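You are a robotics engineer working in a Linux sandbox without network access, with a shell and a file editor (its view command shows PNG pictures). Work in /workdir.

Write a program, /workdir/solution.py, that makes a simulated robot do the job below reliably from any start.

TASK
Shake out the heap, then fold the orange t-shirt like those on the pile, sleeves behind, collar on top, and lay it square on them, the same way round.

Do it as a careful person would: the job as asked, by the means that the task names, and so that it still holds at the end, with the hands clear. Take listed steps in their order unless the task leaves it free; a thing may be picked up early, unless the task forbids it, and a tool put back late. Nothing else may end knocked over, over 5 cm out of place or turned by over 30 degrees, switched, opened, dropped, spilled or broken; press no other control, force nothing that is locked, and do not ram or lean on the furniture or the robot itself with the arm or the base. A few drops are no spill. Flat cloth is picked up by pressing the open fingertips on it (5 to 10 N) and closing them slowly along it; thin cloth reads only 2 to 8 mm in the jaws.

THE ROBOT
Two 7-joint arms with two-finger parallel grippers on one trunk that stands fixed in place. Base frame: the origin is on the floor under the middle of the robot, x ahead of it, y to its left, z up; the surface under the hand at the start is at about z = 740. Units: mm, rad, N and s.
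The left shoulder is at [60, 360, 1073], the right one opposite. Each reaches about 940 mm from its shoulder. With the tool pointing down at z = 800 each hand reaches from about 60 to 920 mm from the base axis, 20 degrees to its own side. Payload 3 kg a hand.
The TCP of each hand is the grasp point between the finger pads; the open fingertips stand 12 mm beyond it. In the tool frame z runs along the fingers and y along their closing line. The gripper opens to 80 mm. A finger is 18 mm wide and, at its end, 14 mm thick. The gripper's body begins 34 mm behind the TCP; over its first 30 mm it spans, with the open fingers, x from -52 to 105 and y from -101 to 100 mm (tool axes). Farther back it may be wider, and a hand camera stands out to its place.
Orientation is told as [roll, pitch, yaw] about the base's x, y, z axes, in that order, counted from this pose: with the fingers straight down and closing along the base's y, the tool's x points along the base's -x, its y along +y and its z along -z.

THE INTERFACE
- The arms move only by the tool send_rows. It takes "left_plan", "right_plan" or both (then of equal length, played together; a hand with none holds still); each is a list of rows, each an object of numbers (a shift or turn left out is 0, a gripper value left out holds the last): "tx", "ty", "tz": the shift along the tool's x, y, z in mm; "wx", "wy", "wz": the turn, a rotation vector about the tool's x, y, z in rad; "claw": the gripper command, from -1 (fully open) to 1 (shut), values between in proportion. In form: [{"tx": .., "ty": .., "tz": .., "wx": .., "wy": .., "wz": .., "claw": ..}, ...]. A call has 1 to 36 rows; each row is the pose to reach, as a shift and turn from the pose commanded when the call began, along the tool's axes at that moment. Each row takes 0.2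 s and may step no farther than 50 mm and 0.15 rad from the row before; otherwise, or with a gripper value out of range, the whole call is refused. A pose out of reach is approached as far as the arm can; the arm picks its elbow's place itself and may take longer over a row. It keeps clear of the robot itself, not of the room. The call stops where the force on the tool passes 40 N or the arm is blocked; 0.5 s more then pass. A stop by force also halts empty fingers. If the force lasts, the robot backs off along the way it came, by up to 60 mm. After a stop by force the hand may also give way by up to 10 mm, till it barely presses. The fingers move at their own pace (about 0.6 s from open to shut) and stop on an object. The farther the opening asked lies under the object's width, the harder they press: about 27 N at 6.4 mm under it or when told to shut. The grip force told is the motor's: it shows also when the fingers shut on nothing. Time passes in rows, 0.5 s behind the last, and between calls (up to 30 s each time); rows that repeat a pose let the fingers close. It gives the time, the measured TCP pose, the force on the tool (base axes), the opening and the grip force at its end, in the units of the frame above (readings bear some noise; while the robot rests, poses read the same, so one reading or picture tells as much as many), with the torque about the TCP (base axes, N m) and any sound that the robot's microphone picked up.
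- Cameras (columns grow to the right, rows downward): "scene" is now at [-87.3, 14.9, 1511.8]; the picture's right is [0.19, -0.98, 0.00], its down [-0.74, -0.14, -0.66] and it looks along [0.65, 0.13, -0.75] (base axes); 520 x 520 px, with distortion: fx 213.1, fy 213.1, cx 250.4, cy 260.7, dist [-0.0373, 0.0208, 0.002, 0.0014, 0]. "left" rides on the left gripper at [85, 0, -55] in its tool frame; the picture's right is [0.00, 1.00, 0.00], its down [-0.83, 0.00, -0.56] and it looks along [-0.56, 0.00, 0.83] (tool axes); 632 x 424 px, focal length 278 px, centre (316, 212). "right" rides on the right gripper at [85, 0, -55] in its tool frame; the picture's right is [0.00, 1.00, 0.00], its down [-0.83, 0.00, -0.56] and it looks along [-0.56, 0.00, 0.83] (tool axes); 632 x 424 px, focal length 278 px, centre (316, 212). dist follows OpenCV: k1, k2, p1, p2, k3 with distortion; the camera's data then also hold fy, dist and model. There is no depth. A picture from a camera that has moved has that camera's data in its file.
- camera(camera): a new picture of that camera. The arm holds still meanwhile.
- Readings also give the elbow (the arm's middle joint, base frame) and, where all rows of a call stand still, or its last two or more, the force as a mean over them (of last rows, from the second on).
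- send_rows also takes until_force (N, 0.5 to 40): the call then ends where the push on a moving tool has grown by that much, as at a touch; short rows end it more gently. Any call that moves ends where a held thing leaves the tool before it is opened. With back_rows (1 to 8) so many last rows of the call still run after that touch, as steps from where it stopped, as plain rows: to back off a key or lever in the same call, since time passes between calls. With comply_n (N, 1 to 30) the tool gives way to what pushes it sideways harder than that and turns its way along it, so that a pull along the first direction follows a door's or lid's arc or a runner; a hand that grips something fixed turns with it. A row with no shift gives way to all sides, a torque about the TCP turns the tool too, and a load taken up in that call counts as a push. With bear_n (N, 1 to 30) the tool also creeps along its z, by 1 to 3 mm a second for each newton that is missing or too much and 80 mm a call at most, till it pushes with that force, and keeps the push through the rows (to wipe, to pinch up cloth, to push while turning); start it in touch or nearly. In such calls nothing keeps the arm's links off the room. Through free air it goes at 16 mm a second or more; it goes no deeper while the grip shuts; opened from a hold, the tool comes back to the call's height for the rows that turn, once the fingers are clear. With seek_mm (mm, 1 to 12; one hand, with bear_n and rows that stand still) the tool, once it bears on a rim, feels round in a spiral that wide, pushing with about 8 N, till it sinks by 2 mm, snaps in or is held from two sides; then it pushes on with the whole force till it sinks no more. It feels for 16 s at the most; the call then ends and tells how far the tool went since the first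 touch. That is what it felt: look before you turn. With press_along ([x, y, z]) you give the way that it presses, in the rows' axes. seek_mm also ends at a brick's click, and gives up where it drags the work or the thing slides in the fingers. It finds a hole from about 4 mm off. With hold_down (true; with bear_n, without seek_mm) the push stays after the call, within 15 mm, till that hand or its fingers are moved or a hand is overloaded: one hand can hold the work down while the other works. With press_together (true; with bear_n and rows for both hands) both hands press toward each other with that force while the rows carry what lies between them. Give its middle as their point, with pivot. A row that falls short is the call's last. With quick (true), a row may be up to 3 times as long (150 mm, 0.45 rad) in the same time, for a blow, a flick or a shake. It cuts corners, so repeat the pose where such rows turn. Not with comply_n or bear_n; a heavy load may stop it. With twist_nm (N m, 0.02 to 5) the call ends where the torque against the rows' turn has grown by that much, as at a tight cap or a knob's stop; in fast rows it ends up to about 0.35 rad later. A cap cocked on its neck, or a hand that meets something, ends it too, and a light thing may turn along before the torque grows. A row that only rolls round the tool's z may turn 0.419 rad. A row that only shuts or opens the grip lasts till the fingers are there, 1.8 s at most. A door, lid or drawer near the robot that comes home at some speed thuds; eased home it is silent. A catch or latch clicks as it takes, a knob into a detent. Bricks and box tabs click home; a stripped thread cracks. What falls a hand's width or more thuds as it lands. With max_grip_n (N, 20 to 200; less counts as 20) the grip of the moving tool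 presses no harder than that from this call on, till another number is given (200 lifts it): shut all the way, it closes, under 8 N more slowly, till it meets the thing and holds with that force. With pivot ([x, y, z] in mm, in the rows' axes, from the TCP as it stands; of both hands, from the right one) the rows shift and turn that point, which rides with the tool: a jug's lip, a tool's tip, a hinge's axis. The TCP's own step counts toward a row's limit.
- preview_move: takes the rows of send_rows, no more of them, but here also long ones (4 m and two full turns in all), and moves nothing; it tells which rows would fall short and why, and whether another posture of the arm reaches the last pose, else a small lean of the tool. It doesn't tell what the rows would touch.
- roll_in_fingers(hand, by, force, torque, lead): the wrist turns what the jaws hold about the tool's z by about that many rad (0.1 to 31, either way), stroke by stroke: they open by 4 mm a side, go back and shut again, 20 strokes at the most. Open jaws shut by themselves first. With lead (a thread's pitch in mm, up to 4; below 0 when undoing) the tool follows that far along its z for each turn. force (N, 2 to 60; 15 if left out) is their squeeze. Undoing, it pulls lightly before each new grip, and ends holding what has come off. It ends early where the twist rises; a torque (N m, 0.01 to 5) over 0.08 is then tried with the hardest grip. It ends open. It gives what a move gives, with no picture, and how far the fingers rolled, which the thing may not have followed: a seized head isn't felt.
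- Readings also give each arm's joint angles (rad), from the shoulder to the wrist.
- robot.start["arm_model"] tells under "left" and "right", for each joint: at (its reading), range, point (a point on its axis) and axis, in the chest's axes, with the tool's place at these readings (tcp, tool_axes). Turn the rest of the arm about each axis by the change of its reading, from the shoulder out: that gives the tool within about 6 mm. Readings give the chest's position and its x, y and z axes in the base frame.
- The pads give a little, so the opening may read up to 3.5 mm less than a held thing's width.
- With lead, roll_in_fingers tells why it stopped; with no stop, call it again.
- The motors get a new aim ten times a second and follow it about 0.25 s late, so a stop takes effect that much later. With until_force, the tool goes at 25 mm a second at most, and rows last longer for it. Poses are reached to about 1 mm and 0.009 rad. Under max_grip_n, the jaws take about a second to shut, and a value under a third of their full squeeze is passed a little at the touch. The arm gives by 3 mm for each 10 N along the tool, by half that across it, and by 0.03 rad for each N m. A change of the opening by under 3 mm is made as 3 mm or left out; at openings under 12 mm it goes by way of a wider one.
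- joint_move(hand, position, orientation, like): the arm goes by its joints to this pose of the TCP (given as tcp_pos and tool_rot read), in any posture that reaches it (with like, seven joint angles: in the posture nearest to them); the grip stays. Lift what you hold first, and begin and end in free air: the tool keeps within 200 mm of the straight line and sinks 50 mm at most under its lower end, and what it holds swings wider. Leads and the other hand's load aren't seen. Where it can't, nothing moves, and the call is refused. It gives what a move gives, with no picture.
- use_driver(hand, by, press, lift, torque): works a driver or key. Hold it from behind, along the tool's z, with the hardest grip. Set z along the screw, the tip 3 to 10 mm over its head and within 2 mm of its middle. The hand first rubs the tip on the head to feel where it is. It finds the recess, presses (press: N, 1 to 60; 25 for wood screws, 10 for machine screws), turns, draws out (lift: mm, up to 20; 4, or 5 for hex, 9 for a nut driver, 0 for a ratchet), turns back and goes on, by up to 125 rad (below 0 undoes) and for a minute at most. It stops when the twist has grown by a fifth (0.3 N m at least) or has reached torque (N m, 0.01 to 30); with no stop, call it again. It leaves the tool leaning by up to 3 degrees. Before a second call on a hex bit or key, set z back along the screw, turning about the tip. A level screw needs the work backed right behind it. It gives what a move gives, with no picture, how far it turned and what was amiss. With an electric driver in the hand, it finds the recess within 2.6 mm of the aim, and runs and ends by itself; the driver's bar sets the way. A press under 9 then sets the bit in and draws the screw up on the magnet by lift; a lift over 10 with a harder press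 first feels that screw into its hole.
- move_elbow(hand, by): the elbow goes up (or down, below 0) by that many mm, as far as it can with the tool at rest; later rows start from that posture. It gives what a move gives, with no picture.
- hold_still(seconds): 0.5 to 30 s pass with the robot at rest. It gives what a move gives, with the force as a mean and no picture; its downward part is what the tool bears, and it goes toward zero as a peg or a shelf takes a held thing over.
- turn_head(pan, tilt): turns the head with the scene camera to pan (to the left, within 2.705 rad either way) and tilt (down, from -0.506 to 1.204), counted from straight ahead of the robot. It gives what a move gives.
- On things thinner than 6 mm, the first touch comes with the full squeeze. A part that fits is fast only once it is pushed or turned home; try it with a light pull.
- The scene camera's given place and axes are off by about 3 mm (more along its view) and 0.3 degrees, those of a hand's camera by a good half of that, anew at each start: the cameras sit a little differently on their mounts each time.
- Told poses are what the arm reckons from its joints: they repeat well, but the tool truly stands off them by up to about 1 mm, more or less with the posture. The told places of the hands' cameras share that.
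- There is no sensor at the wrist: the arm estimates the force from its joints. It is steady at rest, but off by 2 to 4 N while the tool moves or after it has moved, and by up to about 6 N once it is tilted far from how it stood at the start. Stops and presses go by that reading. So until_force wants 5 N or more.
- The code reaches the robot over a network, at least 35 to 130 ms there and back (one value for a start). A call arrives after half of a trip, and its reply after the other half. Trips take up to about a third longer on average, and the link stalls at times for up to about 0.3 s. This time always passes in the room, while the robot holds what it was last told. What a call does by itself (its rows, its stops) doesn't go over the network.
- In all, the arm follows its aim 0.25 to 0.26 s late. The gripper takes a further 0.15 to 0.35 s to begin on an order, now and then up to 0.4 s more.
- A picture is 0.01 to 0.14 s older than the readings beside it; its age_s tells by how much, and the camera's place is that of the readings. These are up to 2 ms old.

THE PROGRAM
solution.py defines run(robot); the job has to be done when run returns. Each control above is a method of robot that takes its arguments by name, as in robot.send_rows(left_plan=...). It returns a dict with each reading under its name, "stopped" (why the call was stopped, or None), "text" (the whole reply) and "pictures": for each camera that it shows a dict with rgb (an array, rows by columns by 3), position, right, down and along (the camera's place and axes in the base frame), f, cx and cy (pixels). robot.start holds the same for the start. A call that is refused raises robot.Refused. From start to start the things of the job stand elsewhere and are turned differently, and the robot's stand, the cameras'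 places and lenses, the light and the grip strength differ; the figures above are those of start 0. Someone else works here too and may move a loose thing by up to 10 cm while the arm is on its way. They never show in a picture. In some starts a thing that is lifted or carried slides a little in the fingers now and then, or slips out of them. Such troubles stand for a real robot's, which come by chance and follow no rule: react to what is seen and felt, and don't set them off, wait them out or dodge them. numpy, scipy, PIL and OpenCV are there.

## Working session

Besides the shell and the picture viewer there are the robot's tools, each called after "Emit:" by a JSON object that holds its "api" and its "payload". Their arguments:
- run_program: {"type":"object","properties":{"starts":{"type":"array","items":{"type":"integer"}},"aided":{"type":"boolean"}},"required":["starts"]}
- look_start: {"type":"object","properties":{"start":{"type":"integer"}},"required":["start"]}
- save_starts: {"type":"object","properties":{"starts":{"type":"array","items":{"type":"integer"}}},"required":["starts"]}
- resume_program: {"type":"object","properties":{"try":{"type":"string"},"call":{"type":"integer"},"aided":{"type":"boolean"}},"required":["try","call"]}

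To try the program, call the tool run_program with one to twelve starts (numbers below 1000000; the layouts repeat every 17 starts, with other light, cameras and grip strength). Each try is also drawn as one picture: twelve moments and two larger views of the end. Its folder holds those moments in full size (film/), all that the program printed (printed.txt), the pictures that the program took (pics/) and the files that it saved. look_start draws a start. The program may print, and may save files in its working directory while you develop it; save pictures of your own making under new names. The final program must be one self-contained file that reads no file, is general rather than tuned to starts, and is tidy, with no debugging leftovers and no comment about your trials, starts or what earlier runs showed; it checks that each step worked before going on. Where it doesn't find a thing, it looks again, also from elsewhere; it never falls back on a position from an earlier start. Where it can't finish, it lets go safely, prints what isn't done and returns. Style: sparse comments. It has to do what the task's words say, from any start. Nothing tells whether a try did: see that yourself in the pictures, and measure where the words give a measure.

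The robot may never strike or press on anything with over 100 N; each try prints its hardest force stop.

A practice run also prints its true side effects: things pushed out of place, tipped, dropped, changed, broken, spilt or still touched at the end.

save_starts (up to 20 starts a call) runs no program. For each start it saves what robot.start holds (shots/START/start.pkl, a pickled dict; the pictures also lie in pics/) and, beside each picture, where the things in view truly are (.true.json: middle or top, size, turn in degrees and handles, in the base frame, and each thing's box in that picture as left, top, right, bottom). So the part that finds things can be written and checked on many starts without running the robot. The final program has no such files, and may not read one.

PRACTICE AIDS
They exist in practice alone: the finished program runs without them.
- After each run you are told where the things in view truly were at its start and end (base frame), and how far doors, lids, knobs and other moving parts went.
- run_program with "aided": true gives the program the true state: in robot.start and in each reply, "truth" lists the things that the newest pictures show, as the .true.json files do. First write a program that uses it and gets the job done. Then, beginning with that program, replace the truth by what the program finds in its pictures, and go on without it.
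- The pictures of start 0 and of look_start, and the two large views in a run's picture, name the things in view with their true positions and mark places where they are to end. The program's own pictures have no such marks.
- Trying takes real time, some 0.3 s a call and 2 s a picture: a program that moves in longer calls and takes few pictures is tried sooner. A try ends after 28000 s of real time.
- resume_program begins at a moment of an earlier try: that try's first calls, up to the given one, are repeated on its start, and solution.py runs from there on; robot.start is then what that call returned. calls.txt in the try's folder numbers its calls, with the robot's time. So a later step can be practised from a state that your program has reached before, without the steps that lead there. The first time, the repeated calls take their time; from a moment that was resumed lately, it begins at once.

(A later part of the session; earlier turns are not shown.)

```bash
cd /workdir; cat src/c_arms.py src/d_plan.py
```

```text
# ---------------------------------------------------------------- moving

DOWN = np.diag([-1.0, 1.0, -1.0])
SHOULDER = {"left": np.array([60.0, 360.0, 1073.0]), "right": np.array([60.0, -360.0, 1073.0])}
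SPAN, LEAST_SPAN = 718.0, 320.0
CAMERA = np.array([85.0, 0.0, -55.0])
CAMERA_TILT = 0.594
TOUCH = TABLE + 15


def pose(point, z, yaw=0.0, pitch=0.0, roll=0.0):
    """A pose is x, y, z, yaw, pitch, roll. Pitch leans the hand without tilting the fingers' closing line."""
    return np.array([point[0], point[1], z, yaw, pitch, roll])


def placed(old, point=None, z=None):
    return np.r_[old[:2] if point is None else point, old[2] if z is None else z, old[3:]]


def rotation(p):
    return Rotation.from_euler("xyz", p[[5, 4, 3]]).as_matrix() @ DOWN


def wrist(hand, p):
    """The wrist's place, counted from the shoulder."""
    return p[:3] - 207 * rotation(p)[:, 2] - SHOULDER[hand]


def spare_reach(hand, p):
    arm = wrist(hand, p)
    along = arm @ rotation(p)[:, 2]
    return SPAN - math.hypot(math.sqrt(arm @ arm - along ** 2) - 88, along)


def distance(hand, point):
    return np.linalg.norm(point[:2] - SHOULDER[hand][:2])


def leaned(hand, p):
    """The pose, leaned towards the shoulder as far as it takes to reach it."""
    home = unit(heading(SHOULDER[hand][:2] - p[:2]) - p[3])
    for lean in np.arange(0, 0.55, 0.02):
        tried = p + lean * np.array([0, 0, 0, 0, home[0], -home[1]])
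        if spare_reach(hand, tried) >= (0 if lean == 0 else 6):
            break
    return tried


def stretch(legs, step):
    """Poses from start to goal for each hand, equally many, and near enough to each other to be rows."""
    count = max(1, *(math.ceil(np.linalg.norm((b - a)[:3]) / step) for a, b in legs.values()))
    while True:
        tracks = {hand: [a] + [leaned(hand, p) for p in np.linspace(a, b, count + 1)[1:]] for hand, (a, b) in legs.items()}
        turn = max(np.linalg.norm(np.diff(track, axis=0)[:, 3:], axis=1).max() for track in tracks.values())
        if turn < 0.128 or count > 100:
            return {hand: track[1:] for hand, track in tracks.items()}
        count = max(count + 1, int(count * turn / 0.14))


REST = {"left": pose((480, 300), 1060), "right": pose((440, -340), 1080)}


class Arms:
    """Moves by ways: for each hand a list of poses, all lists of one length."""

    def __init__(self, robot):
        self.robot, self.now = robot, dict(robot.start)
        self.wall = math.inf

    def call(self, control, **arguments):
        try:
            reply = getattr(self.robot, control)(**arguments)
        except self.robot.Refused as refusal:
            raise Setback(f"{control} was refused: {refusal}") from None
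        self.now.update(reply)
        return reply

    def pose(self, hand):
        return np.r_[self.now[hand + "_tcp_pos"], self.now[hand + "_tool_rot"][::-1]]

    def width(self, hand):
        return self.now[hand + "_width"]

    def holds(self, hand):
        return 0.8 < self.width(hand) < 14

    def picture(self, hand):
        return self.call("camera", camera=hand)["pictures"][hand]

    def plans(self, tracks, openings=None):
        plans = {}
        for hand, track in tracks.items():
            here = self.pose(hand)
            axes = rotation(here)
            rows = plans[hand + "_plan"] = []
            for k, p in enumerate(track):
                values = np.r_[(p[:3] - here[:3]) @ axes, Rotation.from_matrix(axes.T @ rotation(p)).as_rotvec()]
                rows.append(dict(zip(("tx", "ty", "tz", "wx", "wy", "wz"), map(float, values))))
                if openings is not None:
                    rows[-1]["claw"] = float(1 - openings[k] / 40)
        return plans

    def tracks(self, ways, step):
        tracks = {hand: [self.pose(hand)] for hand in ways}
        for goals in zip(*ways.values()):
            legs = {hand: (tracks[hand][-1], leaned(hand, goal)) for hand, goal in zip(ways, goals)}
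            for hand, poses in stretch(legs, step).items():
                tracks[hand] += poses
        return {hand: track[1:] for hand, track in tracks.items()}

    def fits(self, ways):
        rows = self.plans({hand: [leaned(hand, p) for p in way] for hand, way in ways.items()})
        try:
            return "fall short" not in self.robot.preview_move(**rows)["text"]
        except self.robot.Refused:
            return False

    def play(self, tracks, openings=None, **options):
        return self.call("send_rows", **self.plans(tracks, openings), **options)["stopped"]

    def go(self, ways, opening=None, step=44.0, until_force=None):
        """Follow the ways; with until_force, return whether a touch ended them."""
        tracks = self.tracks(ways, step)
        options = {"until_force": until_force} if until_force else {}
        while any(tracks.values()):
            rows = 6 if self.mind_elbow(tracks.get("left", [])) else 36
            part = {hand: track[:rows] for hand, track in tracks.items()}
            tracks = {hand: track[rows:] for hand, track in tracks.items()}
            stopped = self.play(part, None if opening is None else [opening] * rows, **options)
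            if stopped and until_force:
                return True
            if stopped:
                raise Setback(stopped)
            if any(np.linalg.norm(self.pose(hand)[:3] - track[-1][:3]) > 20 for hand, track in part.items()):
                raise Setback("a hand fell short of its goal")
        return False

    def bear(self, hands, force, opening, rows=3):
        self.play({hand: [self.pose(hand)] * rows for hand in hands}, [opening] * rows, bear_n=force)

    def set_opening(self, hands, opening):
        self.play({hand: [self.pose(hand)] for hand in hands}, [opening])

    def mind_elbow(self, track):
        """Raise the left elbow if it has swung out and the track could take it to the wall; return whether so."""
        here, elbow = self.pose("left"), np.array(self.now["left_elbow"])
        swing = Frame(SHOULDER["left"][:2], heading(wrist("left", here))).local(elbow[:2])[1]
        bends = any(distance("left", p) < distance("left", here) - 100 for p in track)
        swung = swing > 35 and (bends or elbow[1] > self.wall - 160)
        if swung:
            self.call("move_elbow", hand="left", by=200)
        return swung

    def straighten(self, hand):
        """Undo the sideways creep of the elbow; the hand has to be in free air."""
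        joints, here = self.now[hand + "_joint angles"], self.pose(hand)
        if abs(joints[2]) > 0.15:
            turn = -SIDE[hand] * heading(here[:2] - SHOULDER[hand][:2])
            like = [turn, joints[1], 0.0, joints[3], 0.0, joints[5], turn + SIDE[hand] * here[3]]
            self.call("joint_move", hand=hand, position=here[:3].tolist(), orientation=here[:2:-1].tolist(),
                      like=[float(angle) for angle in like])

# ---------------------------------------------------------------- planning

# The underside of a hand in its tool frame: fingertips, palm, the box behind it and the camera's stalk.
UNDERSIDE = np.array([(x, s * y, z) for s in (1, -1) for x, y, z in (
    (9, 32, 12), (-9, 32, 12), (0, 0, 12), (20, 100, -34), (-20, 100, -34), (31, 65, -34), (-31, 65, -34),
    (31, 30, -34), (-52, 22, -40), (72, 25, -43), (107, 25, -43))], float)

# For folding the left (1) and the right (-1) side: how the hand on the sleeve leans to pass under the other arm.
SLEEVE_PITCH = {1: -0.15, -1: -0.3}
# Where along the shirt a sleeve may be pinched, counted from the hem, and at what cost.
SLEEVE_STATIONS = {-325: 0.0, -345: 0.2, -305: 0.2, -288: 0.8}


def underside(p):
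    return p[:3] + UNDERSIDE @ rotation(p).T


def apart(poses):
    """Whether there is room between the hands."""
    if len(poses) < 2:
        return True
    line = unit(heading(poses["left"] - poses["right"]))
    return (underside(poses["left"])[:, :2] @ line).min() > (underside(poses["right"])[:, :2] @ line).max() + 12


def lattice(us, vs):
    return np.stack(np.meshgrid(us, vs), -1).reshape(-1, 2).astype(float)


class Grip(NamedTuple):
    """Where a hand comes down, and how it shifts while it closes so as not to drag the cloth."""
    pose: np.ndarray
    shift: np.ndarray
    cost: float

    @property
    def closed(self):
        return self.pose + self.shift


class Room:
    """What is known of the table: its free surface, its near edge and the pile."""

    def __init__(self, hands):
        middle = np.mean(hands, 0)[:2]
        self.probe = np.all(np.abs(GRID - middle) < (130, 280), -1)
        self.free = np.zeros(GRID.shape[:2], bool)
        self.edge = self.wall = self.pile = self.from_things = self.from_pile = None

    def note(self, view):
        surface = np.logical_or.reduce([view.table(self.probe | self.free), *blobs(view.filled, 8000)])
        seen = morph(view.seen, cv2.MORPH_ERODE, 8)
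        self.free[seen] = morph(surface, cv2.MORPH_CLOSE, 10)[seen]
        if self.pile:
            self.set_pile(self.pile)

    def find_edges(self):
        top = blobs(self.free, 50000)
        if not top:
            raise Setback("no table in sight")
        lanes = top[0][:, self.probe.any(0)]
        self.edge = float(CORNER[0] + CELL * np.median(lanes.argmax(0)[lanes.any(0)]))
        self.wall = float(np.percentile(GRID[top[0]][:, 1], 99.5))

    def set_pile(self, pile):
        self.pile = pile
        self.from_pile = distance_from(hull_mask(pile.corners(4)))
        things = ~self.free & (GRID[..., 0] > self.edge + 12) & (self.from_pile > 25)
        self.from_things = distance_from(morph(things, cv2.MORPH_OPEN, 6))

    def space(self, points):
        return np.minimum(sample(self.from_things, points), sample(self.from_pile, points))

    def clearance(self, p, shifts=np.zeros(2)):
        """The room round a hand at the pose, or at the pose shifted to many places."""
        points, heights = underside(p)[:, :2] + shifts[..., None, :], underside(p)[:, 2]
        pile = np.maximum(sample(self.from_pile, points), 3 * (heights - self.pile.top))
        table = 3 * (heights[UNDERSIDE[:, 2] < 0].min() - TABLE)
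        return np.minimum(np.minimum(sample(self.from_things, points), pile).min(-1), table)

    def grips(self, hand, point, yaw, pitch=0.0, outward=(0.0, 0.0), opening=0.0, z=TOUCH, twist=1.6, roll=0.0):
        """The ways to pinch at a point that are in reach and clear of everything, nearest to the wish first."""
        if point[0] < self.edge + 15 or distance(hand, point) < LEAST_SPAN:
            return []
        found = []
        turns = np.linspace(-twist, twist, 2 * math.ceil(twist / 0.27) + 1)
        for turn, lean in itertools.product(turns, (0, -0.15, -0.3, -0.42, 0.15, 0.3, 0.42)):
            p = pose(point, z, yaw + turn, lean, roll)
            spare, clearance = spare_reach(hand, p), self.clearance(p)
            if -3.0 < SIDE[hand] * p[3] < 1.9 and spare >= 0 and clearance >= 9:
                closing = np.r_[rotation(p)[:, 1], 0, 0, 0]
                cost = (1.6 * abs(turn) / twist + 2.5 * abs(lean - pitch)
                        + 0.06 * max(0, 20 - clearance) + 0.02 * max(0, 25 - spare))
                found.append(Grip(p, -(opening / 2 - 1) * (closing[:2] @ outward) * closing, cost))
        return sorted(found, key=lambda grip: grip.cost)

    def layout(self):
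        """Where to lay the shirt, hem far and collar near, with room for the hands; the frame is at the hem."""
        cloth = np.vstack([lattice(range(-420, 11, 43), range(-160, 161, 40)),
                           lattice((-360, -325, -290), (-230, -195, 195, 230))])
        near = max(self.edge, 310)
        hems = lattice(np.arange(near + LENGTH - 90, near + LENGTH + 140, 5), np.arange(-200, 330, 5))
        best = []
        for angle in (0.0, 0.1, -0.1):
            axes = Frame(np.zeros(2), angle)

            def room(u, v, pitch):
                on_table = (hems + axes.at(u, v))[:, 0] > self.edge + 30
                return np.where(on_table, self.clearance(pose(axes.at(u, v), TOUCH, angle, pitch), hems), -40)

            gaps = [self.space(hems[:, None] + axes.at(*cloth.T)).min(1)]
            for side, pitch in SLEEVE_PITCH.items():
                gaps.append(room(-27, side * 155, -0.15))
                gaps.append(np.max([room(u, side * 185, pitch) - 20 * cost for u, cost in SLEEVE_STATIONS.items()], 0))
            reach = np.max([np.linalg.norm(hems + axes.at(u, SIDE[hand] * v) - SHOULDER[hand][:2], axis=1)
                            for hand in HANDS for u, v in ((-18, 65), (-325, -200))], 0)
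            overhang = np.maximum(0, near + 20 - (hems[:, 0] - LENGTH) + 150 * abs(angle))
            score = (np.minimum(np.min(gaps, 0), 26) - 0.15 * overhang - 0.1 * np.maximum(0, reach - 750)
                     - 0.4 * np.maximum(0, reach - 805) - 3 * np.maximum(0, reach - 830)
                     - 50 * abs(angle) - 0.02 * np.abs(hems[:, 1]))
            best.append((score.max(), Frame(hems[score.argmax()], angle)))
        return max(best, key=lambda option: option[0])[1]

    def landing(self):
        """A frame for the middle of the folded shirt: in both hands' reach, and as nearly abreast of the pile as can be."""
        pile = self.pile
        offsets = lattice(range(-200, 201, 10), range(-560, -319, 10))
        places, axes = pile.frame.at(*offsets.T), Frame(np.zeros(2), np.clip(pile.frame.angle, -0.3, 0.15))
        taken = places[:, None] + axes.at(*np.vstack([lattice((-115, -40, 40, 115), (-95, 0, 95)),
                                                      [(-30, 185), (40, 185), (-92, 170), (-92, -170)]]).T)
        gap = np.minimum(self.space(taken).min(1), taken[:, :-2, 0].min(1) - max(self.edge, 310))
        reach = np.max([np.linalg.norm(places + axes.at(102, SIDE[hand] * 63) - SHOULDER[hand][:2], axis=1)
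                        for hand in HANDS], 0)
        cramp = 415 - np.linalg.norm(places + axes.at(-92, 63) - SHOULDER["left"][:2], axis=1)
        cost = (np.abs(offsets[:, 0]) * np.exp((offsets[:, 1] + 320) / 250) - 0.12 * offsets[:, 1]
                + 3 * np.maximum(0, [25 - gap, reach - 850, cramp]).sum(0) + 0.2 * np.maximum(0, reach - 800))
        return Frame(places[cost.argmin()], axes.angle)
```

```bash
cd /workdir; cat src/e_job.py; cat src/z_dbg.py; cat dev/cap.py dev/one.py
```

```text
# ---------------------------------------------------------------- the job

SURVEY = ((470, 320), (760, 320), (760, 50), (470, 50))
HEM_INSET = 22.0
PATIENCE = 1300.0  # seconds after which the job is not begun anew


def other(hand):
    return HANDS[1 - HANDS.index(hand)]


def by_hand(steps):
    return {hand: [step[hand] for step in steps] for hand in steps[0]}


def shared(points):
    """Two points, given to the hands so that neither has to reach far."""
    return min((dict(zip(HANDS, pair)) for pair in (points, points[::-1])),
               key=lambda share: sum(distance(hand, point) ** 4 for hand, point in share.items()))


def under_other_arm(hand, poses):
    if other(hand) not in poses:
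        return False
    offset = poses[hand] - poses[other(hand)]
    return offset[0] < -120 and SIDE[hand] * offset[1] < 150


def approach(poses, hover):
    """A hand that has to pass under the other arm comes in low, from its own side."""
    ways = {}
    for hand, goal in poses.items():
        via = placed(goal, z=hover + 120)
        if under_other_arm(hand, poses):
            via = placed(goal, (goal[0], poses[other(hand)][1] + SIDE[hand] * 230), hover + 50)
        ways[hand] = [via, placed(goal, z=hover)]
    return ways


def arc(start, target, z, points):
    """The way of a pinched edge up and over to the target."""
    travel = target - start[:2]
    return [placed(start, start[:2] + travel * (s / 2 + (1 - math.cos(math.pi * s)) / 4),
                   start[2] + s * (z - start[2]) + (0.37 * np.linalg.norm(travel) + 24) * math.sin(math.pi * s))
            for s in np.linspace(0, 1, points + 1)[1:]]


def vantage(point, height):
    """A pose of the left hand that shows the point in the part of the picture that the fingers leave free."""
    for pitch in np.arange(0.35, -0.3, -0.05):
        p = pose(point, TABLE + height, 0.0, pitch)
        p[0] -= height * math.tan(CAMERA_TILT - pitch - 0.2)
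        p[:3] -= rotation(p) @ CAMERA
        if spare_reach("left", p) > 8:
            break
    return p


class Job:
    def __init__(self, robot):
        self.arms = Arms(robot)
        self.room = Room([self.arms.pose(hand) for hand in HANDS])
        self.spot = np.mean(SURVEY, 0)
        self.view = self.scene = None
        self.last_held, self.failed = [], []
        self.to_do = "finding the shirt and the pile"

    def do(self):
        self.survey()
        for attempt in range(8):
            if self.arms.now["clock"] > PATIENCE:
                break
            try:
                self.to_do = "shaking out, folding and stacking the shirt"
                frame = self.shake_out()
                self.to_do = "folding and stacking the shirt"
                frame = self.fold_sides(frame)
                frame = self.fold_in_half(frame)
                self.to_do = "laying the shirt square on the pile"
                self.stack(frame, 1.5 * attempt)
                self.to_do = None
                return
            except Setback as why:
                print("setback:", why)
                with contextlib.suppress(Setback):
                    self.let_go()

    # -------- looking

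    def look(self, point, height, z):
        y = np.clip(point[1], -40, self.arms.wall - 160)
        self.arms.go({"left": [vantage((point[0], y), height)], "right": [REST["right"]]}, opening=80)
        return View(self.arms.picture("left"), z)

    def survey(self):
        views = [self.look(point, 480, TABLE + 4) for point in SURVEY]
        for view in views:
            self.room.note(view)
        self.room.find_edges()
        self.arms.wall = self.room.wall
        self.find_pile(views)

    def find_pile(self, views):
        """The pile is a print on a folded shirt that lies well above the table."""
        guess = TABLE + 35
        views = [View(view.picture, guess) for view in views]
        known = self.room.pile
        sightings = [(view, motif.origin) for view in views for motif in view.motifs()
                     if known is None or np.linalg.norm(motif.origin - known.frame.origin) < 190]
        for _, point in sightings:
            close = self.look(point, 400, guess)
            motif = nearest(close.motifs(), point, 50)
            if motif is None:
                continue
            first = max((s for s in sightings if np.linalg.norm(s[1] - point) < 50),
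                        key=lambda s: np.linalg.norm(s[0].eye - close.eye))
            if np.linalg.norm(first[0].eye[:2] - close.eye[:2]) < 120:
                aside = self.look(point - (0, 180), 400, guess)
                first = aside, (nearest(aside.motifs(), point, 50) or motif).origin
            height = height_by_parallax(first, (close, motif.origin))
            if TABLE + 20 < height < TABLE + 160 and self.measure_pile(close, motif.origin, height + 6):
                return
        if known is None:
            raise Setback("no pile of folded shirts in sight")

    def measure_pile(self, view, near, top):
        motif = nearest(View(view.picture, top - 6).motifs(), near, 30)
        pile = motif and folded_shirt(view.picture, motif, top)
        if pile:
            self.room.set_pile(pile)
        return pile

    def pile_has_moved(self, view):
        pile = self.room.pile
        footprint = hull_mask(view.cast(pile.corners(-12), pile.top - 16)) & view.seen
        return footprint.sum() > 2000 and (~view.pale() & ~view.filled)[footprint].mean() > 0.04

    def outline(self, view):
        found = blobs(morph(view.filled & ~self.room.pile.silhouette(view, 5), cv2.MORPH_OPEN, 6), 7000)
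        return Shape(found[0], view) if found else None

    def shirt(self, z=TABLE + 4):
        """The outline, at that height, of the shirt on the table; it is looked at anew once it has been touched."""
        if self.view is None:
            self.view = next(filter(None, map(self.view_of_shirt, (self.spot, *SURVEY))), None)
            self.scene = self.arms.picture("scene")
        shape = self.view and self.outline(View(self.view.picture, z))
        if shape is None:
            raise Lost("the shirt is not on the table")
        return shape

    def view_of_shirt(self, spot):
        found = None
        for height in (520, 540, 580):
            view = self.look(spot, height, TABLE + 4)
            if self.pile_has_moved(view):
                self.survey()
                view = self.look(spot, height, TABLE + 4)
            self.room.note(view)
            shape = self.outline(view)
            if shape is None:
                break
            found, self.spot = view, (shape.points.min(0) + shape.points.max(0)) / 2
            whole = not (morph(shape.mask, cv2.MORPH_DILATE, 10) & ~view.seen).any()
            if whole and np.linalg.norm(self.spot - spot) < 70:
                break
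            spot = self.spot
        return found

    # -------- pinching and letting go

    def choose(self, options, hover, then=lambda grips: {}):
        """The best grips, one for each hand, that the arms can take and carry on with, with room between them."""
        def cost(pair):
            return sum(grip.cost + sum(np.all(np.abs(grip.pose - old) < (25, 25, 25, 0.3, 0.1, 0.1)) for old in self.failed)
                       for grip in pair)

        pairs = sorted(itertools.product(*(found[:40] for found in options.values())), key=cost)
        for pair in pairs[:16] + pairs[16:400:7]:
            grips = dict(zip(options, pair))
            poses, later = {hand: grip.pose for hand, grip in grips.items()}, then(grips)
            ways = {hand: [placed(p, z=p[2] + 15 * under_other_arm(hand, poses))
                           for p in way + [poses[hand]] + later.get(hand, [])]
                    for hand, way in approach(poses, hover).items()}
            if apart(poses) and self.arms.fits(ways):
                return grips
        raise OutOfReach("the shirt cannot be reached where it lies")

    def rest(self):
        self.arms.go({hand: [REST[hand]] for hand in HANDS}, opening=80)
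        for hand in HANDS:
            self.arms.straighten(hand)

    def pinch(self, grips, hover, opening, force=7.0, rows=6):
        arms = self.arms
        self.view = None
        self.last_held = [grip.pose[:2] for grip in grips.values()]
        self.failed += [grip.pose for grip in grips.values()]
        arms.go(approach({hand: grip.pose for hand, grip in grips.items()}, hover), opening)
        if newly_covered(self.scene, arms.picture("scene")) > 60:
            raise Setback("something has been moved")
        arms.go({hand: [placed(grip.pose, z=grip.pose[2] + 35)] for hand, grip in grips.items()}, step=25)
        arms.go({hand: [placed(grip.pose, z=grip.pose[2] + 5)] for hand, grip in grips.items()}, until_force=force + 2)
        arms.bear(grips, force, opening)
        shares = np.arange(1, rows + 1) / rows
        arms.play({hand: [arms.pose(hand) + s * grip.shift for s in shares] for hand, grip in grips.items()},
                  opening * (1 - shares), bear_n=force, max_grip_n=60)
        arms.bear(grips, force, 0)
        self.check_hold(grips)

    def check_hold(self, hands):
        for hand in hands:
            if not self.arms.holds(hand):
                raise Setback(f"no cloth in the {hand} hand")

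    def carry(self, ways, **options):
        self.arms.go(ways, opening=0, **options)
        self.check_hold(ways)

    def succeeds(self, step):
        """Do the step; if it fails, let go."""
        try:
            step()
        except Setback as why:
            print("trying again:", why)
            self.let_go()
            return False
        return True

    def release(self, hands, opening, sweeps=None):
        arms = self.arms
        self.last_held, self.failed = [arms.pose(hand)[:2] for hand in hands], []
        arms.set_opening(hands, opening)
        ends = {hand: arms.pose(hand) + np.r_[sweeps[hand] if sweeps else (0, 0), 3, 0, 0, 0] for hand in hands}
        arms.go({hand: [end, placed(end, z=max(end[2] + 60, TABLE + 110))] for hand, end in ends.items()})
        self.withdraw()

    def withdraw(self):
        """Back to rest; a hand under the other arm leaves first, and sideways."""
        now = {hand: self.arms.pose(hand) for hand in HANDS}
        ways = approach(now, 0)
        self.arms.go({hand: [placed(now[hand], ways[hand][0][:2], max(now[hand][2], TABLE + 200))]
                      for hand in HANDS}, opening=80)
        self.rest()

    def let_go(self):
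        """Put down whatever is held, and clear the hands away."""
        arms = self.arms
        self.view = None
        holding = [hand for hand in HANDS if arms.holds(hand) and arms.pose(hand)[2] > TABLE + 220]
        if holding:
            arms.set_opening([other(holding[0])], 45)
            with contextlib.suppress(Setback):
                return self.trail(holding[0])
        arms.set_opening(HANDS, 45)
        for hand, height in zip(sorted(HANDS, key=lambda hand: -arms.pose(hand)[0]), (230, 110)):
            with contextlib.suppress(Setback):
                arms.go({hand: [placed(arms.pose(hand), z=max(arms.pose(hand)[2], TABLE + height))]})
        self.withdraw()

    # -------- shaking out

    def airing_places(self):
        """Frames on the free table: to hold the shirt up over, and for the far end of a loose lay."""
        hem = self.room.layout()
        near = max(self.room.edge, 310)
        return (Frame(hem.at(x - hem.origin[0]), hem.angle)
                for x in (np.clip(near + 130, 450, 600), min(hem.origin[0] - 30, near + 350)))

    def shake_out(self):
        done = None
        for _ in range(12):
            after_hem, done = done == self.spread_by_hem, None
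            try:
                shape = self.shirt()
                hems = [hem for hem in shape.hems() if hem.origin[0] > self.room.edge + 30]
                spread = hems and abs(hems[0].angle) < 0.6
                if spread and not shape.printed and self.lies_ready(shape, shape.aligned(hems[0], 230)):
                    return shape.aligned(hems[0], 230)
                fresh = [frame for frame in hems if not self.held_before(shape.corners(frame, HEM_INSET)).all()]
                steps = [(self.spread_by_tips,), (self.fetch,)]
                if after_hem and spread and shape.printed:
                    steps.insert(0, (self.turn_over, hems[0]))
                elif after_hem:
                    steps.insert(0, (self.spread_by_shoulders,))
                elif fresh:
                    steps.insert(0, (self.spread_by_hem, fresh[0]))
                for step, *arguments in steps:
                    with contextlib.suppress(OutOfReach):
                        step(shape, *arguments)
                        done = step
                        break
            except Lost:
                self.fetch_from_pile()
            except Setback as why:
                print("trying again:", why)
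                self.let_go()
        raise Setback("the shirt would not lie flat")

    def held_before(self, points):
        return np.array([any(np.linalg.norm(point - old) < 80 for old in self.last_held) for point in points])

    def on_table(self, frame, stations, margin):
        nearest_x = np.minimum(frame.at(stations, 200)[:, 0], frame.at(stations, -200)[:, 0])
        return stations[nearest_x > self.room.edge + margin]

    def lies_ready(self, shape, frame):
        """The body has its full width and length, both sleeves are out, and there is room for the hands."""
        body = shape.sides(frame, np.linspace(-30, -220, 8))
        sleeves = shape.sides(frame, self.on_table(frame, np.linspace(-280, -340, 4), 10))
        collar = shape.ends(frame)[0]
        return (all(np.all(np.abs(body[s] - BODY / 2) < 12) for s in (1, -1))
                and np.all(np.abs(shape.edge(frame, np.linspace(-130, 130, 7))) < 18)
                and all(len(sleeves[s]) and np.median(sleeves[s]) > BODY / 2 + 12 for s in (1, -1))
                and (collar < 22 - LENGTH or frame.at(collar)[0] < self.room.edge + 12)
                and all(all(self.side_grips(shape, frame, s).values()) for s in (1, -1))
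                and all(self.hem_grips(frame, (-18, -18), (66, -66)).values()))

    def take_up(self, points, opening, hover):
        """Pinch two points, one for each hand, and hang the shirt from them high over the table."""
        line = wrap(heading(points["left"] - points["right"]) - QUARTER)
        start, span = (points["left"] + points["right"]) / 2, min(np.linalg.norm(points["left"] - points["right"]), 480)
        air, _ = self.airing_places()

        def holding(grips, frame, u, z, gap):
            twist = {hand: np.clip(grips[hand].pose[3] - line + SIDE[hand] * QUARTER, -0.3, 0.3) for hand in HANDS}
            return {hand: pose(frame.at(u, SIDE[hand] * gap / 2), TABLE + z,
                               frame.angle - SIDE[hand] * QUARTER + twist[hand]) for hand in HANDS}

        def lifting(grips):
            frames = [(Frame(start + s * (air.origin - start), line + t * (air.angle - line)), z)
< truncated lines 334-464 >
...TER, -0.3, frame.axes[0], 32, twist=0.4)
                for hand, point in zip(HANDS, frame.at(np.array(depths), np.array(lanes)))}

    def fold(self, options, crease, z, points):
        """Carry the pinched edge over the crease, whose u axis points at that edge; a failure is only told."""
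        def askew(grip):
            return abs(math.cos(grip.pose[3] - crease.angle))

        def target(grip):
            u, v = crease.local(grip.closed[:2])
            return crease.at(16 * askew(grip) - u, v)

        def ways(grips):
            return {hand: arc(grip.closed, target(grip), z[hand], points) for hand, grip in grips.items()}

        def carry_over():
            self.pinch(grips, TABLE + 110, 32)
            for part in (slice(2), slice(2, None)):
                self.carry({hand: way[part] for hand, way in ways(grips).items()})

        grips = self.choose(options, TABLE + 110, ways)
        if not self.succeeds(carry_over):
            return False
        self.release(grips, 28, {hand: -30 * (1 - askew(grip)) * crease.axes[0] for hand, grip in grips.items()})
        return True

    def fold_sides(self, frame):
        """Fold each side in, with the opposite edge as the guide; the hem's end, which ends underneath, a little farther."""
        half = self.room.pile.width / 2 - 1
        for side, depth, sleeve_z in ((1, 220, TABLE + 31), (-1, 360, TABLE + 44)):
            own = HANDS[side < 0]
            guide = self.shirt().sides(frame, np.linspace(-25, -depth, 12))[-side]
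            for attempt in range(4):
                shape = self.shirt()
                frame = shape.aligned(frame, depth, -side, guide)
                excess = shape.sides(frame, self.on_table(frame, np.linspace(-35, -365, 18), 10))[side] - half
                if excess.max() < 17 and excess.min() > -24:
                    break
                options = self.side_grips(shape, frame, side)
                options = {hand: options[hand] for hand, out in ((own, excess[0]), (other(own), excess[-6:].max()))
                           if out > 30}
                if attempt == 3 or not options or not excess.min() > -24:
                    raise Setback("a side did not fold straight")
                crease = Frame(frame.at(0.0, side * (half + 3)), frame.angle + side * (QUARTER - 0.02))
                self.fold(options, crease, {own: TABLE + 26, other(own): sleeve_z}, 10)
        return frame

    def fold_in_half(self, frame):
        """Bring the hem up behind the collar; the frame returned is at the new fold."""
        for attempt in range(3):
            shape = self.shirt(TABLE + 20)
            frame = shape.aligned(frame, 310)
            collar = shape.ends(frame)[0]
            if collar > -320:
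                break
            length = LENGTH if frame.at(collar)[0] < self.room.edge + 16 else 3 - collar
            lanes = np.fmax(64, [reach[0] - 24 for reach in shape.sides(frame, [-30]).values()]) * (1, -1)
            options = self.hem_grips(frame, np.fmin(shape.edge(frame, lanes), 0) - 18 - 7 * attempt, lanes)
            crease = Frame(frame.at(self.room.pile.length + 2 - length), frame.angle)
            if self.fold(options, crease, dict.fromkeys(HANDS, TABLE + 38), 16):
                self.spot = crease.at(-self.room.pile.length / 2)
                return crease
        raise Setback("the shirt did not fold in half")

    # -------- stacking

    def stack(self, frame, slack):
        """Turn the folded shirt face up beside the pile, draw it onto the pile and smooth it."""
        frame = self.turn_face_up(frame)
        for attempt in range(3):
            self.check_pile()
            shirt = self.folded(frame, attempt)
            motif, area = self.print_on(self.view.picture, shirt.frame.origin, TABLE + 26)
            if abs(shirt.frame.local(motif.origin)[1]) > 18 or abs(wrap(motif.angle - shirt.frame.angle, math.pi)) > 0.2:
                raise Setback("the front is not in the middle of the folded shirt")
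            if self.succeeds(functools.partial(self.draw, shirt, attempt)):
                break
        else:
            raise Setback("the folded shirt could not be drawn onto the pile")
        self.press()
        offset, overhang = self.on_pile(shirt, motif, area)
        if offset > 19 + slack or overhang > 18 + slack:
            raise Setback("the shirt does not lie square on the pile")

    def check_pile(self):
        pile = self.room.pile
        if not self.measure_pile(self.look(pile.frame.origin, 400, pile.top), pile.frame.at(pile.motif), pile.top):
            self.survey()

    def folded(self, frame, pinches):
        """The folded shirt on the table, given roughly the frame at its fold; failed pinches leave dents in it."""
        pile = self.room.pile
        shape = self.shirt(TABLE + 14)
        frame = shape.aligned(frame, 150)
        length = -shape.ends(frame)[0]
        if frame.at(-length)[0] < self.room.edge + 12:
            length = pile.length
        reach = np.array([*shape.sides(frame, self.on_table(frame, np.linspace(-20, -170, 8), 10)).values()])
        if not (np.all(np.abs(reach - pile.width / 2) < 18 + 8 * pinches) and abs(length - pile.length) < 22):
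            raise Setback("the folded shirt is not of the pile's size")
        middle = Frame(frame.at(-length / 2), wrap(frame.angle + math.pi))
        return Pile(middle, 2 * float(np.median(reach)), length, TABLE, 0.0)

    def print_on(self, picture, near, z):
        view = View(picture, z)
        motif = nearest(view.motifs(), near, 90)
        if motif is None:
            raise Setback("the front of the folded shirt does not show")
        return motif, (view.pale() & view.filled & (np.linalg.norm(GRID - motif.origin, axis=-1) < 85)).sum()

    def turn_face_up(self, frame):
        """Hang the folded shirt from both ends of its fold and lay it down the other way; return the frame at the fold."""
        def both(place, u, z):
            return {hand: pose(place.at(u, SIDE[hand] * 63), TABLE + z, place.angle - SIDE[hand] * QUARTER, -0.15)
                    for hand in HANDS}

        for attempt in range(3):
            shirt = self.folded(frame, attempt)
            frame = Frame(shirt.frame.at(-shirt.length / 2), wrap(shirt.frame.angle + math.pi))
            grips = self.choose({hand: self.room.grips(hand, p[:2], p[3], p[4], frame.axes[0], 40, TOUCH + 4, 0.25)
                                 for hand, p in both(frame, -18 - 5 * attempt, 0).items()}, TABLE + 110)
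            if self.succeeds(lambda: (self.pinch(grips, TABLE + 110, 40, 10), self.carry(by_hand([both(frame, -48, 70)])))):
                break
        else:
            raise Setback("the folded shirt could not be picked up")
        landing = self.room.landing()
        self.carry(by_hand([both(frame, -95, 160), both(frame, -125, 262)]))
        self.carry(by_hand([both(landing, 102, 262)]))
        self.carry(by_hand([both(landing, u, z) for u, z in ((95, 208), (35, 153), (-45, 78), (-92, 26))]), step=30)
        self.spot = landing.origin
        self.release(HANDS, 36)
        return Frame(landing.origin, landing.angle + math.pi)

    def draw(self, shirt, attempt):
        """Scoop up all layers of the left edge and draw the shirt by it onto the pile.

        It trails and never hangs free, which would open it. The hand ends leaned back, clear of the wall.
        """
        arms, target, top = self.arms, self.room.pile.frame, self.room.pile.top
        opening, outward = 42 + 6 * attempt, shirt.frame.axes[1]
        point = shirt.frame.at(0.0, shirt.width / 2 + 10 - opening / 2)
        options = self.room.grips("left", point, shirt.frame.angle, 0.0, outward, opening, TOUCH + 6, 0.25, -0.33)
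        grip = self.choose({"left": options}, TABLE + 110)["left"]
        self.pinch({"left": grip}, TABLE + 110, opening, 13, 10)
        self.carry({"left": [placed(grip.closed, grip.closed[:2] + 10 * outward, TABLE + 80)]})
        if arms.width("left") < 5.6 - 0.8 * attempt:
            self.carry({"left": [placed(grip.pose, z=TOUCH + 16)]}, step=20)
            raise Setback("not all layers are in the fingers")
        behind, aside = target.local(point)
        steer = -0.45 * behind * math.exp((150 + aside) / 300)
        end = pose(target.at(0.0, shirt.width / 2 - 45), top + 70, target.angle, roll=0.5)
        end[1] -= max(0.0, underside(end)[:, 1].max() - self.room.wall - 8)
        self.carry({"left": [pose(target.at(steer, -160), top + 84, target.angle, roll=-0.1),
                             pose(target.at(0.0, -30), top + 84, target.angle), end]}, step=20)
        arms.set_opening(["left"], 45)
        arms.go({"left": [placed(end, z=top + 150), pose(target.at(0.0, -30), top + 170, target.angle)]})
        self.spot, self.failed = target.origin, []

    def press(self):
        """Flatten the shirt on the pile with the open fingertips."""
        arms, pile = self.arms, self.room.pile
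        yaw = min(pile.frame.angle + QUARTER, 1.75)
        for u, v in ((-48, -58), (-48, 0), (-48, 58), (35, 58), (35, 0), (35, -58)):
            here, there = arms.pose("left"), pose(pile.frame.at(u, v), pile.top + 70, yaw)
            arms.go({"left": [placed(here, z=max(here[2], there[2])), there, placed(there, z=pile.top + 34)]}, opening=80)
            arms.bear(["left"], 15, 80, 7)
        arms.go({"left": [placed(arms.pose("left"), z=pile.top + 180)]})

    def on_pile(self, shirt, motif, area):
        """How far the shirt is off the pile's middle, told by its print, and how far any cloth stands out."""
        pile = self.room.pile
        view = self.look(pile.frame.origin, 400, pile.top + 10)
        self.scene = self.arms.picture("scene")
        seen, seen_area = self.print_on(view.picture, pile.frame.origin, pile.top + 24)
        blob = next((blob for blob in blobs(morph(view.filled, cv2.MORPH_OPEN, 4), 15000) if sample(blob, seen.origin)), None)
        if blob is None or seen_area < 0.7 * area or abs(wrap(seen.angle - pile.frame.angle, math.pi)) > 0.22:
            raise Setback("the shirt is crumpled")
        offset = np.abs(pile.frame.local(seen.origin) - shirt.frame.local(motif.origin)).max()
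        return offset, (np.abs(pile.frame.local(GRID[blob])) - (pile.length / 2, pile.width / 2)).max()


def run(robot):
    job = Job(robot)
    try:
        job.do()
    except Setback as why:
        print("giving up:", why)
    try:
        job.let_go() if job.to_do else job.rest()
    except Setback as why:
        print("the hands could not be cleared:", why)
    print(f"not done: {job.to_do}" if job.to_do else "done")


# ==== DEV ====
import time, pickle
T0 = time.time()
def _r(v): return [round(float(x)) for x in v]
def _truth(a, name='orange t-shirt'):
    tr = a.now.get('truth')
    if isinstance(tr, dict): tr = tr.get('things')
    return [t for t in tr or [] if t['name'] == name]
LOG = open('log.txt', 'w')
def log(*a):
    print(*a, file=LOG, flush=True)
_print = print
def print(*a, **k):
    _print(*a, **k); k.get('file') or log('PRINT', *a)
N = [0]
_call = Arms.call
LIMIT = [420]
class Enough(BaseException): pass
_run = run
def run(robot):
    try: main(robot)
    except Enough: print('dev: time is up')
main = _run
def call(self, control, **kw):
    if self.now['clock'] - self.robot.start['clock'] > LIMIT[0]: raise Enough
    r = _call(self, control, **kw); N[0] += 1; n = self.now
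    if control == 'camera':
        t = _truth(self)
        log(N[0], 'camera', kw['camera'], *(('own', [_r(c) for c in t[0]['own_corners']], 'neck', _r(t[0]['neck']), 'open', t[0]['lies_open'], 'top', t[0]['top_z']) if t else ()))
    else:
        log(N[0], control, {k: v for k, v in kw.items() if 'plan' not in k and k not in ('like','position','orientation')} or '', f"t={n['clock']} real={time.time()-T0:.0f}",
            *(f"{h[0]}:{_r(n[h+'_tcp_pos'])} y{n[h+'_tool_rot'][2]:.2f} p{n[h+'_tool_rot'][1]:.2f} w{n[h+'_width']} g{n[h+'_grip_force']:.0f} Fz{n[h+'_ft_force'][2]:.0f} Ey{n[h+'_elbow'][1]:.0f} q{n[h+'_joint angles'][2]:.1f}" for h in HANDS),
            r['stopped'] or '', *[t for t in r['text'].split('\n') if 'short' in t or 'heard' in t or 'ound' in t[:20]])
    return r
Arms.call = call
_fits = Arms.fits
def fits(self, ways):
    rows = self.plans({hand: [leaned(hand, p) for p in way] for hand, way in ways.items()})
    t = self.robot.preview_move(**rows)['text']
    log('   preview', {h[0]: np.round(w[2][3:5], 2).tolist() for h, w in ways.items()}, t[:200].replace('\n', ' | '))
    return 'fall short' not in t
Arms.fits = fits
def _wrap(owner, name, show=None):
    f = getattr(owner, name)
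    def g(*a, **k):
        if show is None: log('>>', name)
        r = f(*a, **k)
        if show: log('==', name, show(r, *a, **k))
        return r
    setattr(owner, name, g)
for _n in 'survey shake_out spread_by_tips spread_by_shoulders spread_by_hem turn_over fetch fetch_from_pile turn_face_up draw press fold_sides fold_in_half stack let_go trail'.split(): _wrap(Job, _n)
_fr = lambda f: (_r(f.origin), round(f.angle, 3))
_wrap(Room, 'layout', lambda r, s: (_fr(r), 'edge', s.edge, 'wall', s.wall))
_wrap(Job, 'measure_pile', lambda r, *a: r and (_fr(r.frame), _r(r[1:])))
_wrap(Job, 'lies_ready', lambda r, *a: r)
_wrap(Shape, 'hems', lambda r, *a: (len(r), [_fr(h) for h in r[:3]]))
_wrap(Shape, 'aligned', lambda r, s, *a, **k: (_fr(r), 'ends', _r(s.ends(r)), {q: np.nan_to_num(v).round().astype(int).tolist() for q, v in s.sides(r, np.linspace(-25, -405, 20)).items()}))
_wrap(Job, 'choose', lambda r, s, *a: {h: (_r(g.pose[:2]), np.round(g.pose[3:5], 2).tolist(), round(float(s.room.clearance(g.pose)))) for h, g in r.items()})
_nc = newly_covered
def newly_covered(a, b):
    r = _nc(a, b); log('== newly_covered', r); return r

_nearest = nearest
def nearest(frames, point, limit):
    r = _nearest(frames, point, limit); log('== motif', r and (_r(r.origin - point), round(r.angle, 3)), len(frames)); return r
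_wrap(Room, 'landing', lambda r, s: (_fr(r), _r(s.pile.frame.local(r.origin))))
_wrap(Job, 'folded', lambda r, *a: (_fr(r.frame), _r(r[1:3])))
_wrap(Job, 'print_on', lambda r, *a: (_fr(r[0]), int(r[1])))
_wrap(Job, 'on_pile', lambda r, s, *a: ('offset, overhang', _r(r), 'pile', [_r(t['centre']) for t in _truth(s.arms, 'folded orange t-shirt')],
      'true', [[_r(s.room.pile.frame.local(np.array(c[:2]))) + [round(c[2])] for c in t['own_corners'] + [t['neck'], t['centre']]] + [t['top_z']] for t in _truth(s.arms)]))

LIMIT[0] = 640

LIMIT[0] = 400
def main(robot):
    job = Job(robot)
    try:
        job.survey()
        while True:
            try:
                frame = job.fold_in_half(job.fold_sides(job.shake_out()))
                break
            except Setback as why:
                print("starting over:", why); job.let_go()
        LIMIT[0] += 60
        job.stack(frame, 0); print('done')
    except Setback as why:
        print('setback', why)
```

```bash
cd /workdir; sed -n 325,470p src/e_job.py
```

```text
        air, _ = self.airing_places()

        def holding(grips, frame, u, z, gap):
            twist = {hand: np.clip(grips[hand].pose[3] - line + SIDE[hand] * QUARTER, -0.3, 0.3) for hand in HANDS}
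            return {hand: pose(frame.at(u, SIDE[hand] * gap / 2), TABLE + z,
                               frame.angle - SIDE[hand] * QUARTER + twist[hand]) for hand in HANDS}

        def lifting(grips):
            frames = [(Frame(start + s * (air.origin - start), line + t * (air.angle - line)), z)
                      for s, t, z in ((0.3, 0.5, 190), (0.7, 1, 320), (1, 1, 515))]
            return by_hand([{hand: placed(grips[hand].pose, z=TABLE + 70) for hand in HANDS}]
                           + [holding(grips, frame, 0, z, span) for frame, z in frames])

        options = {hand: self.room.grips(hand, points[hand], line - SIDE[hand] * QUARTER) for hand in HANDS}
        chosen = self.choose(options, hover, lifting)
        self.pinch(chosen, hover, opening)
        self.carry(lifting(chosen))
        return functools.partial(holding, chosen), air, span

    def shake(self, both, air, gap, wanted):
        """Draw the hands apart, no farther than the cloth allows, and shake; return their gap."""
        arms = self.arms
        if wanted > gap + 6:
            taut = arms.go(by_hand([both(air, 0, 515, wanted)]), step=3, until_force=5)
            gap = np.linalg.norm((arms.pose("left") - arms.pose("right"))[:2]) - (16 if taut else 0)
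            self.check_hold(HANDS)
        swings = [both(air, 40 * s, 515 + 50 * s, gap) for s in (0, 1, -1, 1, -1, 0, 0)]
        arms.play({hand: [leaned(hand, p) for p in way] for hand, way in by_hand(swings).items()}, quick=True)
        self.check_hold(HANDS)
        return gap

    def spread_by_tips(self, shape):
        pairs = [np.array(pair) for pair in itertools.combinations(shape.tips, 2) if math.dist(*pair) > 190]
        for pair in sorted(pairs, key=self.promise, reverse=True)[:12]:
            with contextlib.suppress(OutOfReach):
                return self.spread_loosely(shared(self.behind(shape, pair)))
        raise OutOfReach("no two tips of the shirt are in reach")

    def spread_by_shoulders(self, shape):
        tips = [max(shape.tips, key=lambda tip: SIDE[hand] * tip[1] - 0.45 * tip[0]) for hand in HANDS]
        self.spread_loosely(shared(self.behind(shape, tips)))

    def behind(self, shape, tips):
        """Points to pinch: a little inside the tips, and clear of the table's edge."""
        return [np.maximum(shape.inset(tip, 25), (self.room.edge + 22, -np.inf)) for tip in tips]

    def promise(self, tips):
        """True corners of the shirt lie far apart, and they hung low when it was last held up."""
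        hung = 0.0
        if len(self.last_held) == 2:
            first, second = self.last_held
            hung = np.abs(Frame(first, heading(second - first)).local(tips)[:, 1]).sum()
        misses = sum(math.dist(tip, old[:2]) < 80 for tip in tips for old in self.failed)
        return math.dist(*tips) + 0.45 * hung - 170 * self.held_before(tips).all() - 60 * misses

    def turn_over(self, shape, hem):
        """Lay the shirt sideways; when it is next taken by the hem, it comes down on its other face."""
        for side in (1, -1) if hem.origin[1] < 60 else (-1, 1):
            own = HANDS[side < 0]
            sleeve = hem.at(-320, side * (shape.sides(hem, [-320])[side][0] - 25))
            with contextlib.suppress(OutOfReach):
                return self.spread_loosely({own: shape.corners(hem, 25)[int(side < 0)], other(own): sleeve})
        raise OutOfReach("neither side of the shirt is in reach")

    def spread_loosely(self, points):
        """Hang the cloth from two points and lay it out, its free end away from the robot."""
        both, air, gap = self.take_up(points, 45, TABLE + 150)
        gap = self.shake(both, air, gap, 410)
        _, frame = self.airing_places()
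        narrow = min(gap, 380)
        self.arms.go(by_hand([both(frame, 70, 360, gap), both(frame, 70, 290, gap),
                              both(frame, -190, 90, (gap + narrow) / 2), both(frame, -280, 55, narrow)]))
        self.spot = frame.at(-150)
        self.release(HANDS, 40)

    def spread_by_hem(self, shape, hem):
        """Hang the shirt from the corners of its hem and draw it out flat, collar near and hem far."""
        frame = self.room.layout()
        both, air, gap = self.take_up(shared(shape.corners(hem, HEM_INSET)), 35, TABLE + 130)
        gap = self.shake(both, air, gap + 3, BODY - 2 * HEM_INSET)
        self.carry(by_hand([both(frame, -480, 470, gap)]))
        self.arms.go(by_hand([both(frame, -450, 390, gap), both(frame, -94, 60, gap), both(frame, -22, 25, gap)]))
        self.spot = frame.at(-205)
        self.release(HANDS, 40)

    def fetch(self, shape):
        """With one hand, draw the shirt out onto the free table."""
        self.rest()
        tips = sorted(shape.tips, key=lambda tip: -np.linalg.norm(tip - shape.centre))
        for point in self.behind(shape, tips) + [shape.centre]:
            for hand in sorted(HANDS, key=lambda hand: distance(hand, point)):
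                with contextlib.suppress(OutOfReach):
                    return self.drag_out(hand, point, TOUCH)
        raise Setback("the shirt is out of reach")

    def fetch_from_pile(self):
        self.rest()
        pile = self.room.pile
        self.drag_out("left", pile.frame.at(-40), pile.top + 25)

    def drag_out(self, hand, point, z):
        grips = self.choose({hand: self.room.grips(hand, point, -SIDE[hand] * QUARTER, z=z)}, z + 150)
        self.pinch(grips, z + 150, 45)
        self.carry({hand: [placed(self.arms.pose(hand), z=z + 250)]})
        self.trail(hand)

    def trail(self, hand):
        """Lay what hangs from one hand across the free table, the held end on that hand's side."""
        air, _ = self.airing_places()
        aside = min(air.origin[1] - SIDE[hand] * 400, self.arms.wall - 130)
        self.arms.go({other(hand): [placed(REST[other(hand)], (400, aside))]})
        self.arms.go({hand: [pose(air.at(20, SIDE[hand] * v), TABLE + z, -SIDE[hand] * 1.2)
                             for v, z in ((0, 540), (-140, 540), (-140, 440), (100, 150), (170, 55))]})
        self.spot = air.at(20)
        self.release([hand], 40)
        self.last_held = []

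    # -------- folding

    def side_grips(self, shape, frame, side):
        """The hem's corner goes to the hand of that side, and the sleeve to the other one."""
        def grips(hand, u, v, pitch, twist):
            point = frame.at(u, side * v)
            on_table = np.isfinite(v) and point[0] > self.room.edge + 24
            return self.room.grips(hand, point, frame.angle, pitch, side * frame.axes[1], 32, twist=twist) if on_table else []

        own = HANDS[side < 0]
        on_sleeve = []
        for (u, cost), tip in zip(SLEEVE_STATIONS.items(), shape.sides(frame, list(SLEEVE_STATIONS))[side]):
            for shift, more in ((0, 0.0), (15, 0.1), (-12, 0.3)):
                v = np.minimum(tip - 10, tip / 2 + 70 + shift)
                on_sleeve += [grip._replace(cost=grip.cost + cost + more)
                              for grip in grips(other(own), u, v, SLEEVE_PITCH[side], 0.54)]
        cheapest = {}
        for grip in sorted(on_sleeve, key=lambda grip: grip.cost):
            cheapest.setdefault(tuple(grip.pose[3:]), grip)
        return {own: grips(own, -27, shape.sides(frame, [-27])[side][0] - 8, -0.15, 0.8), other(own): list(cheapest.values())}

    def hem_grips(self, frame, depths, lanes):
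        return {hand: self.room.grips(hand, point, frame.angle - SIDE[hand] * QUARTER, -0.3, frame.axes[0], 32, twist=0.4)
                for hand, point in zip(HANDS, frame.at(np.array(depths), np.array(lanes)))}

    def fold(self, options, crease, z, points):
        """Carry the pinched edge over the crease, whose u axis points at that edge; a failure is only told."""
        def askew(grip):
            return abs(math.cos(grip.pose[3] - crease.angle))
```

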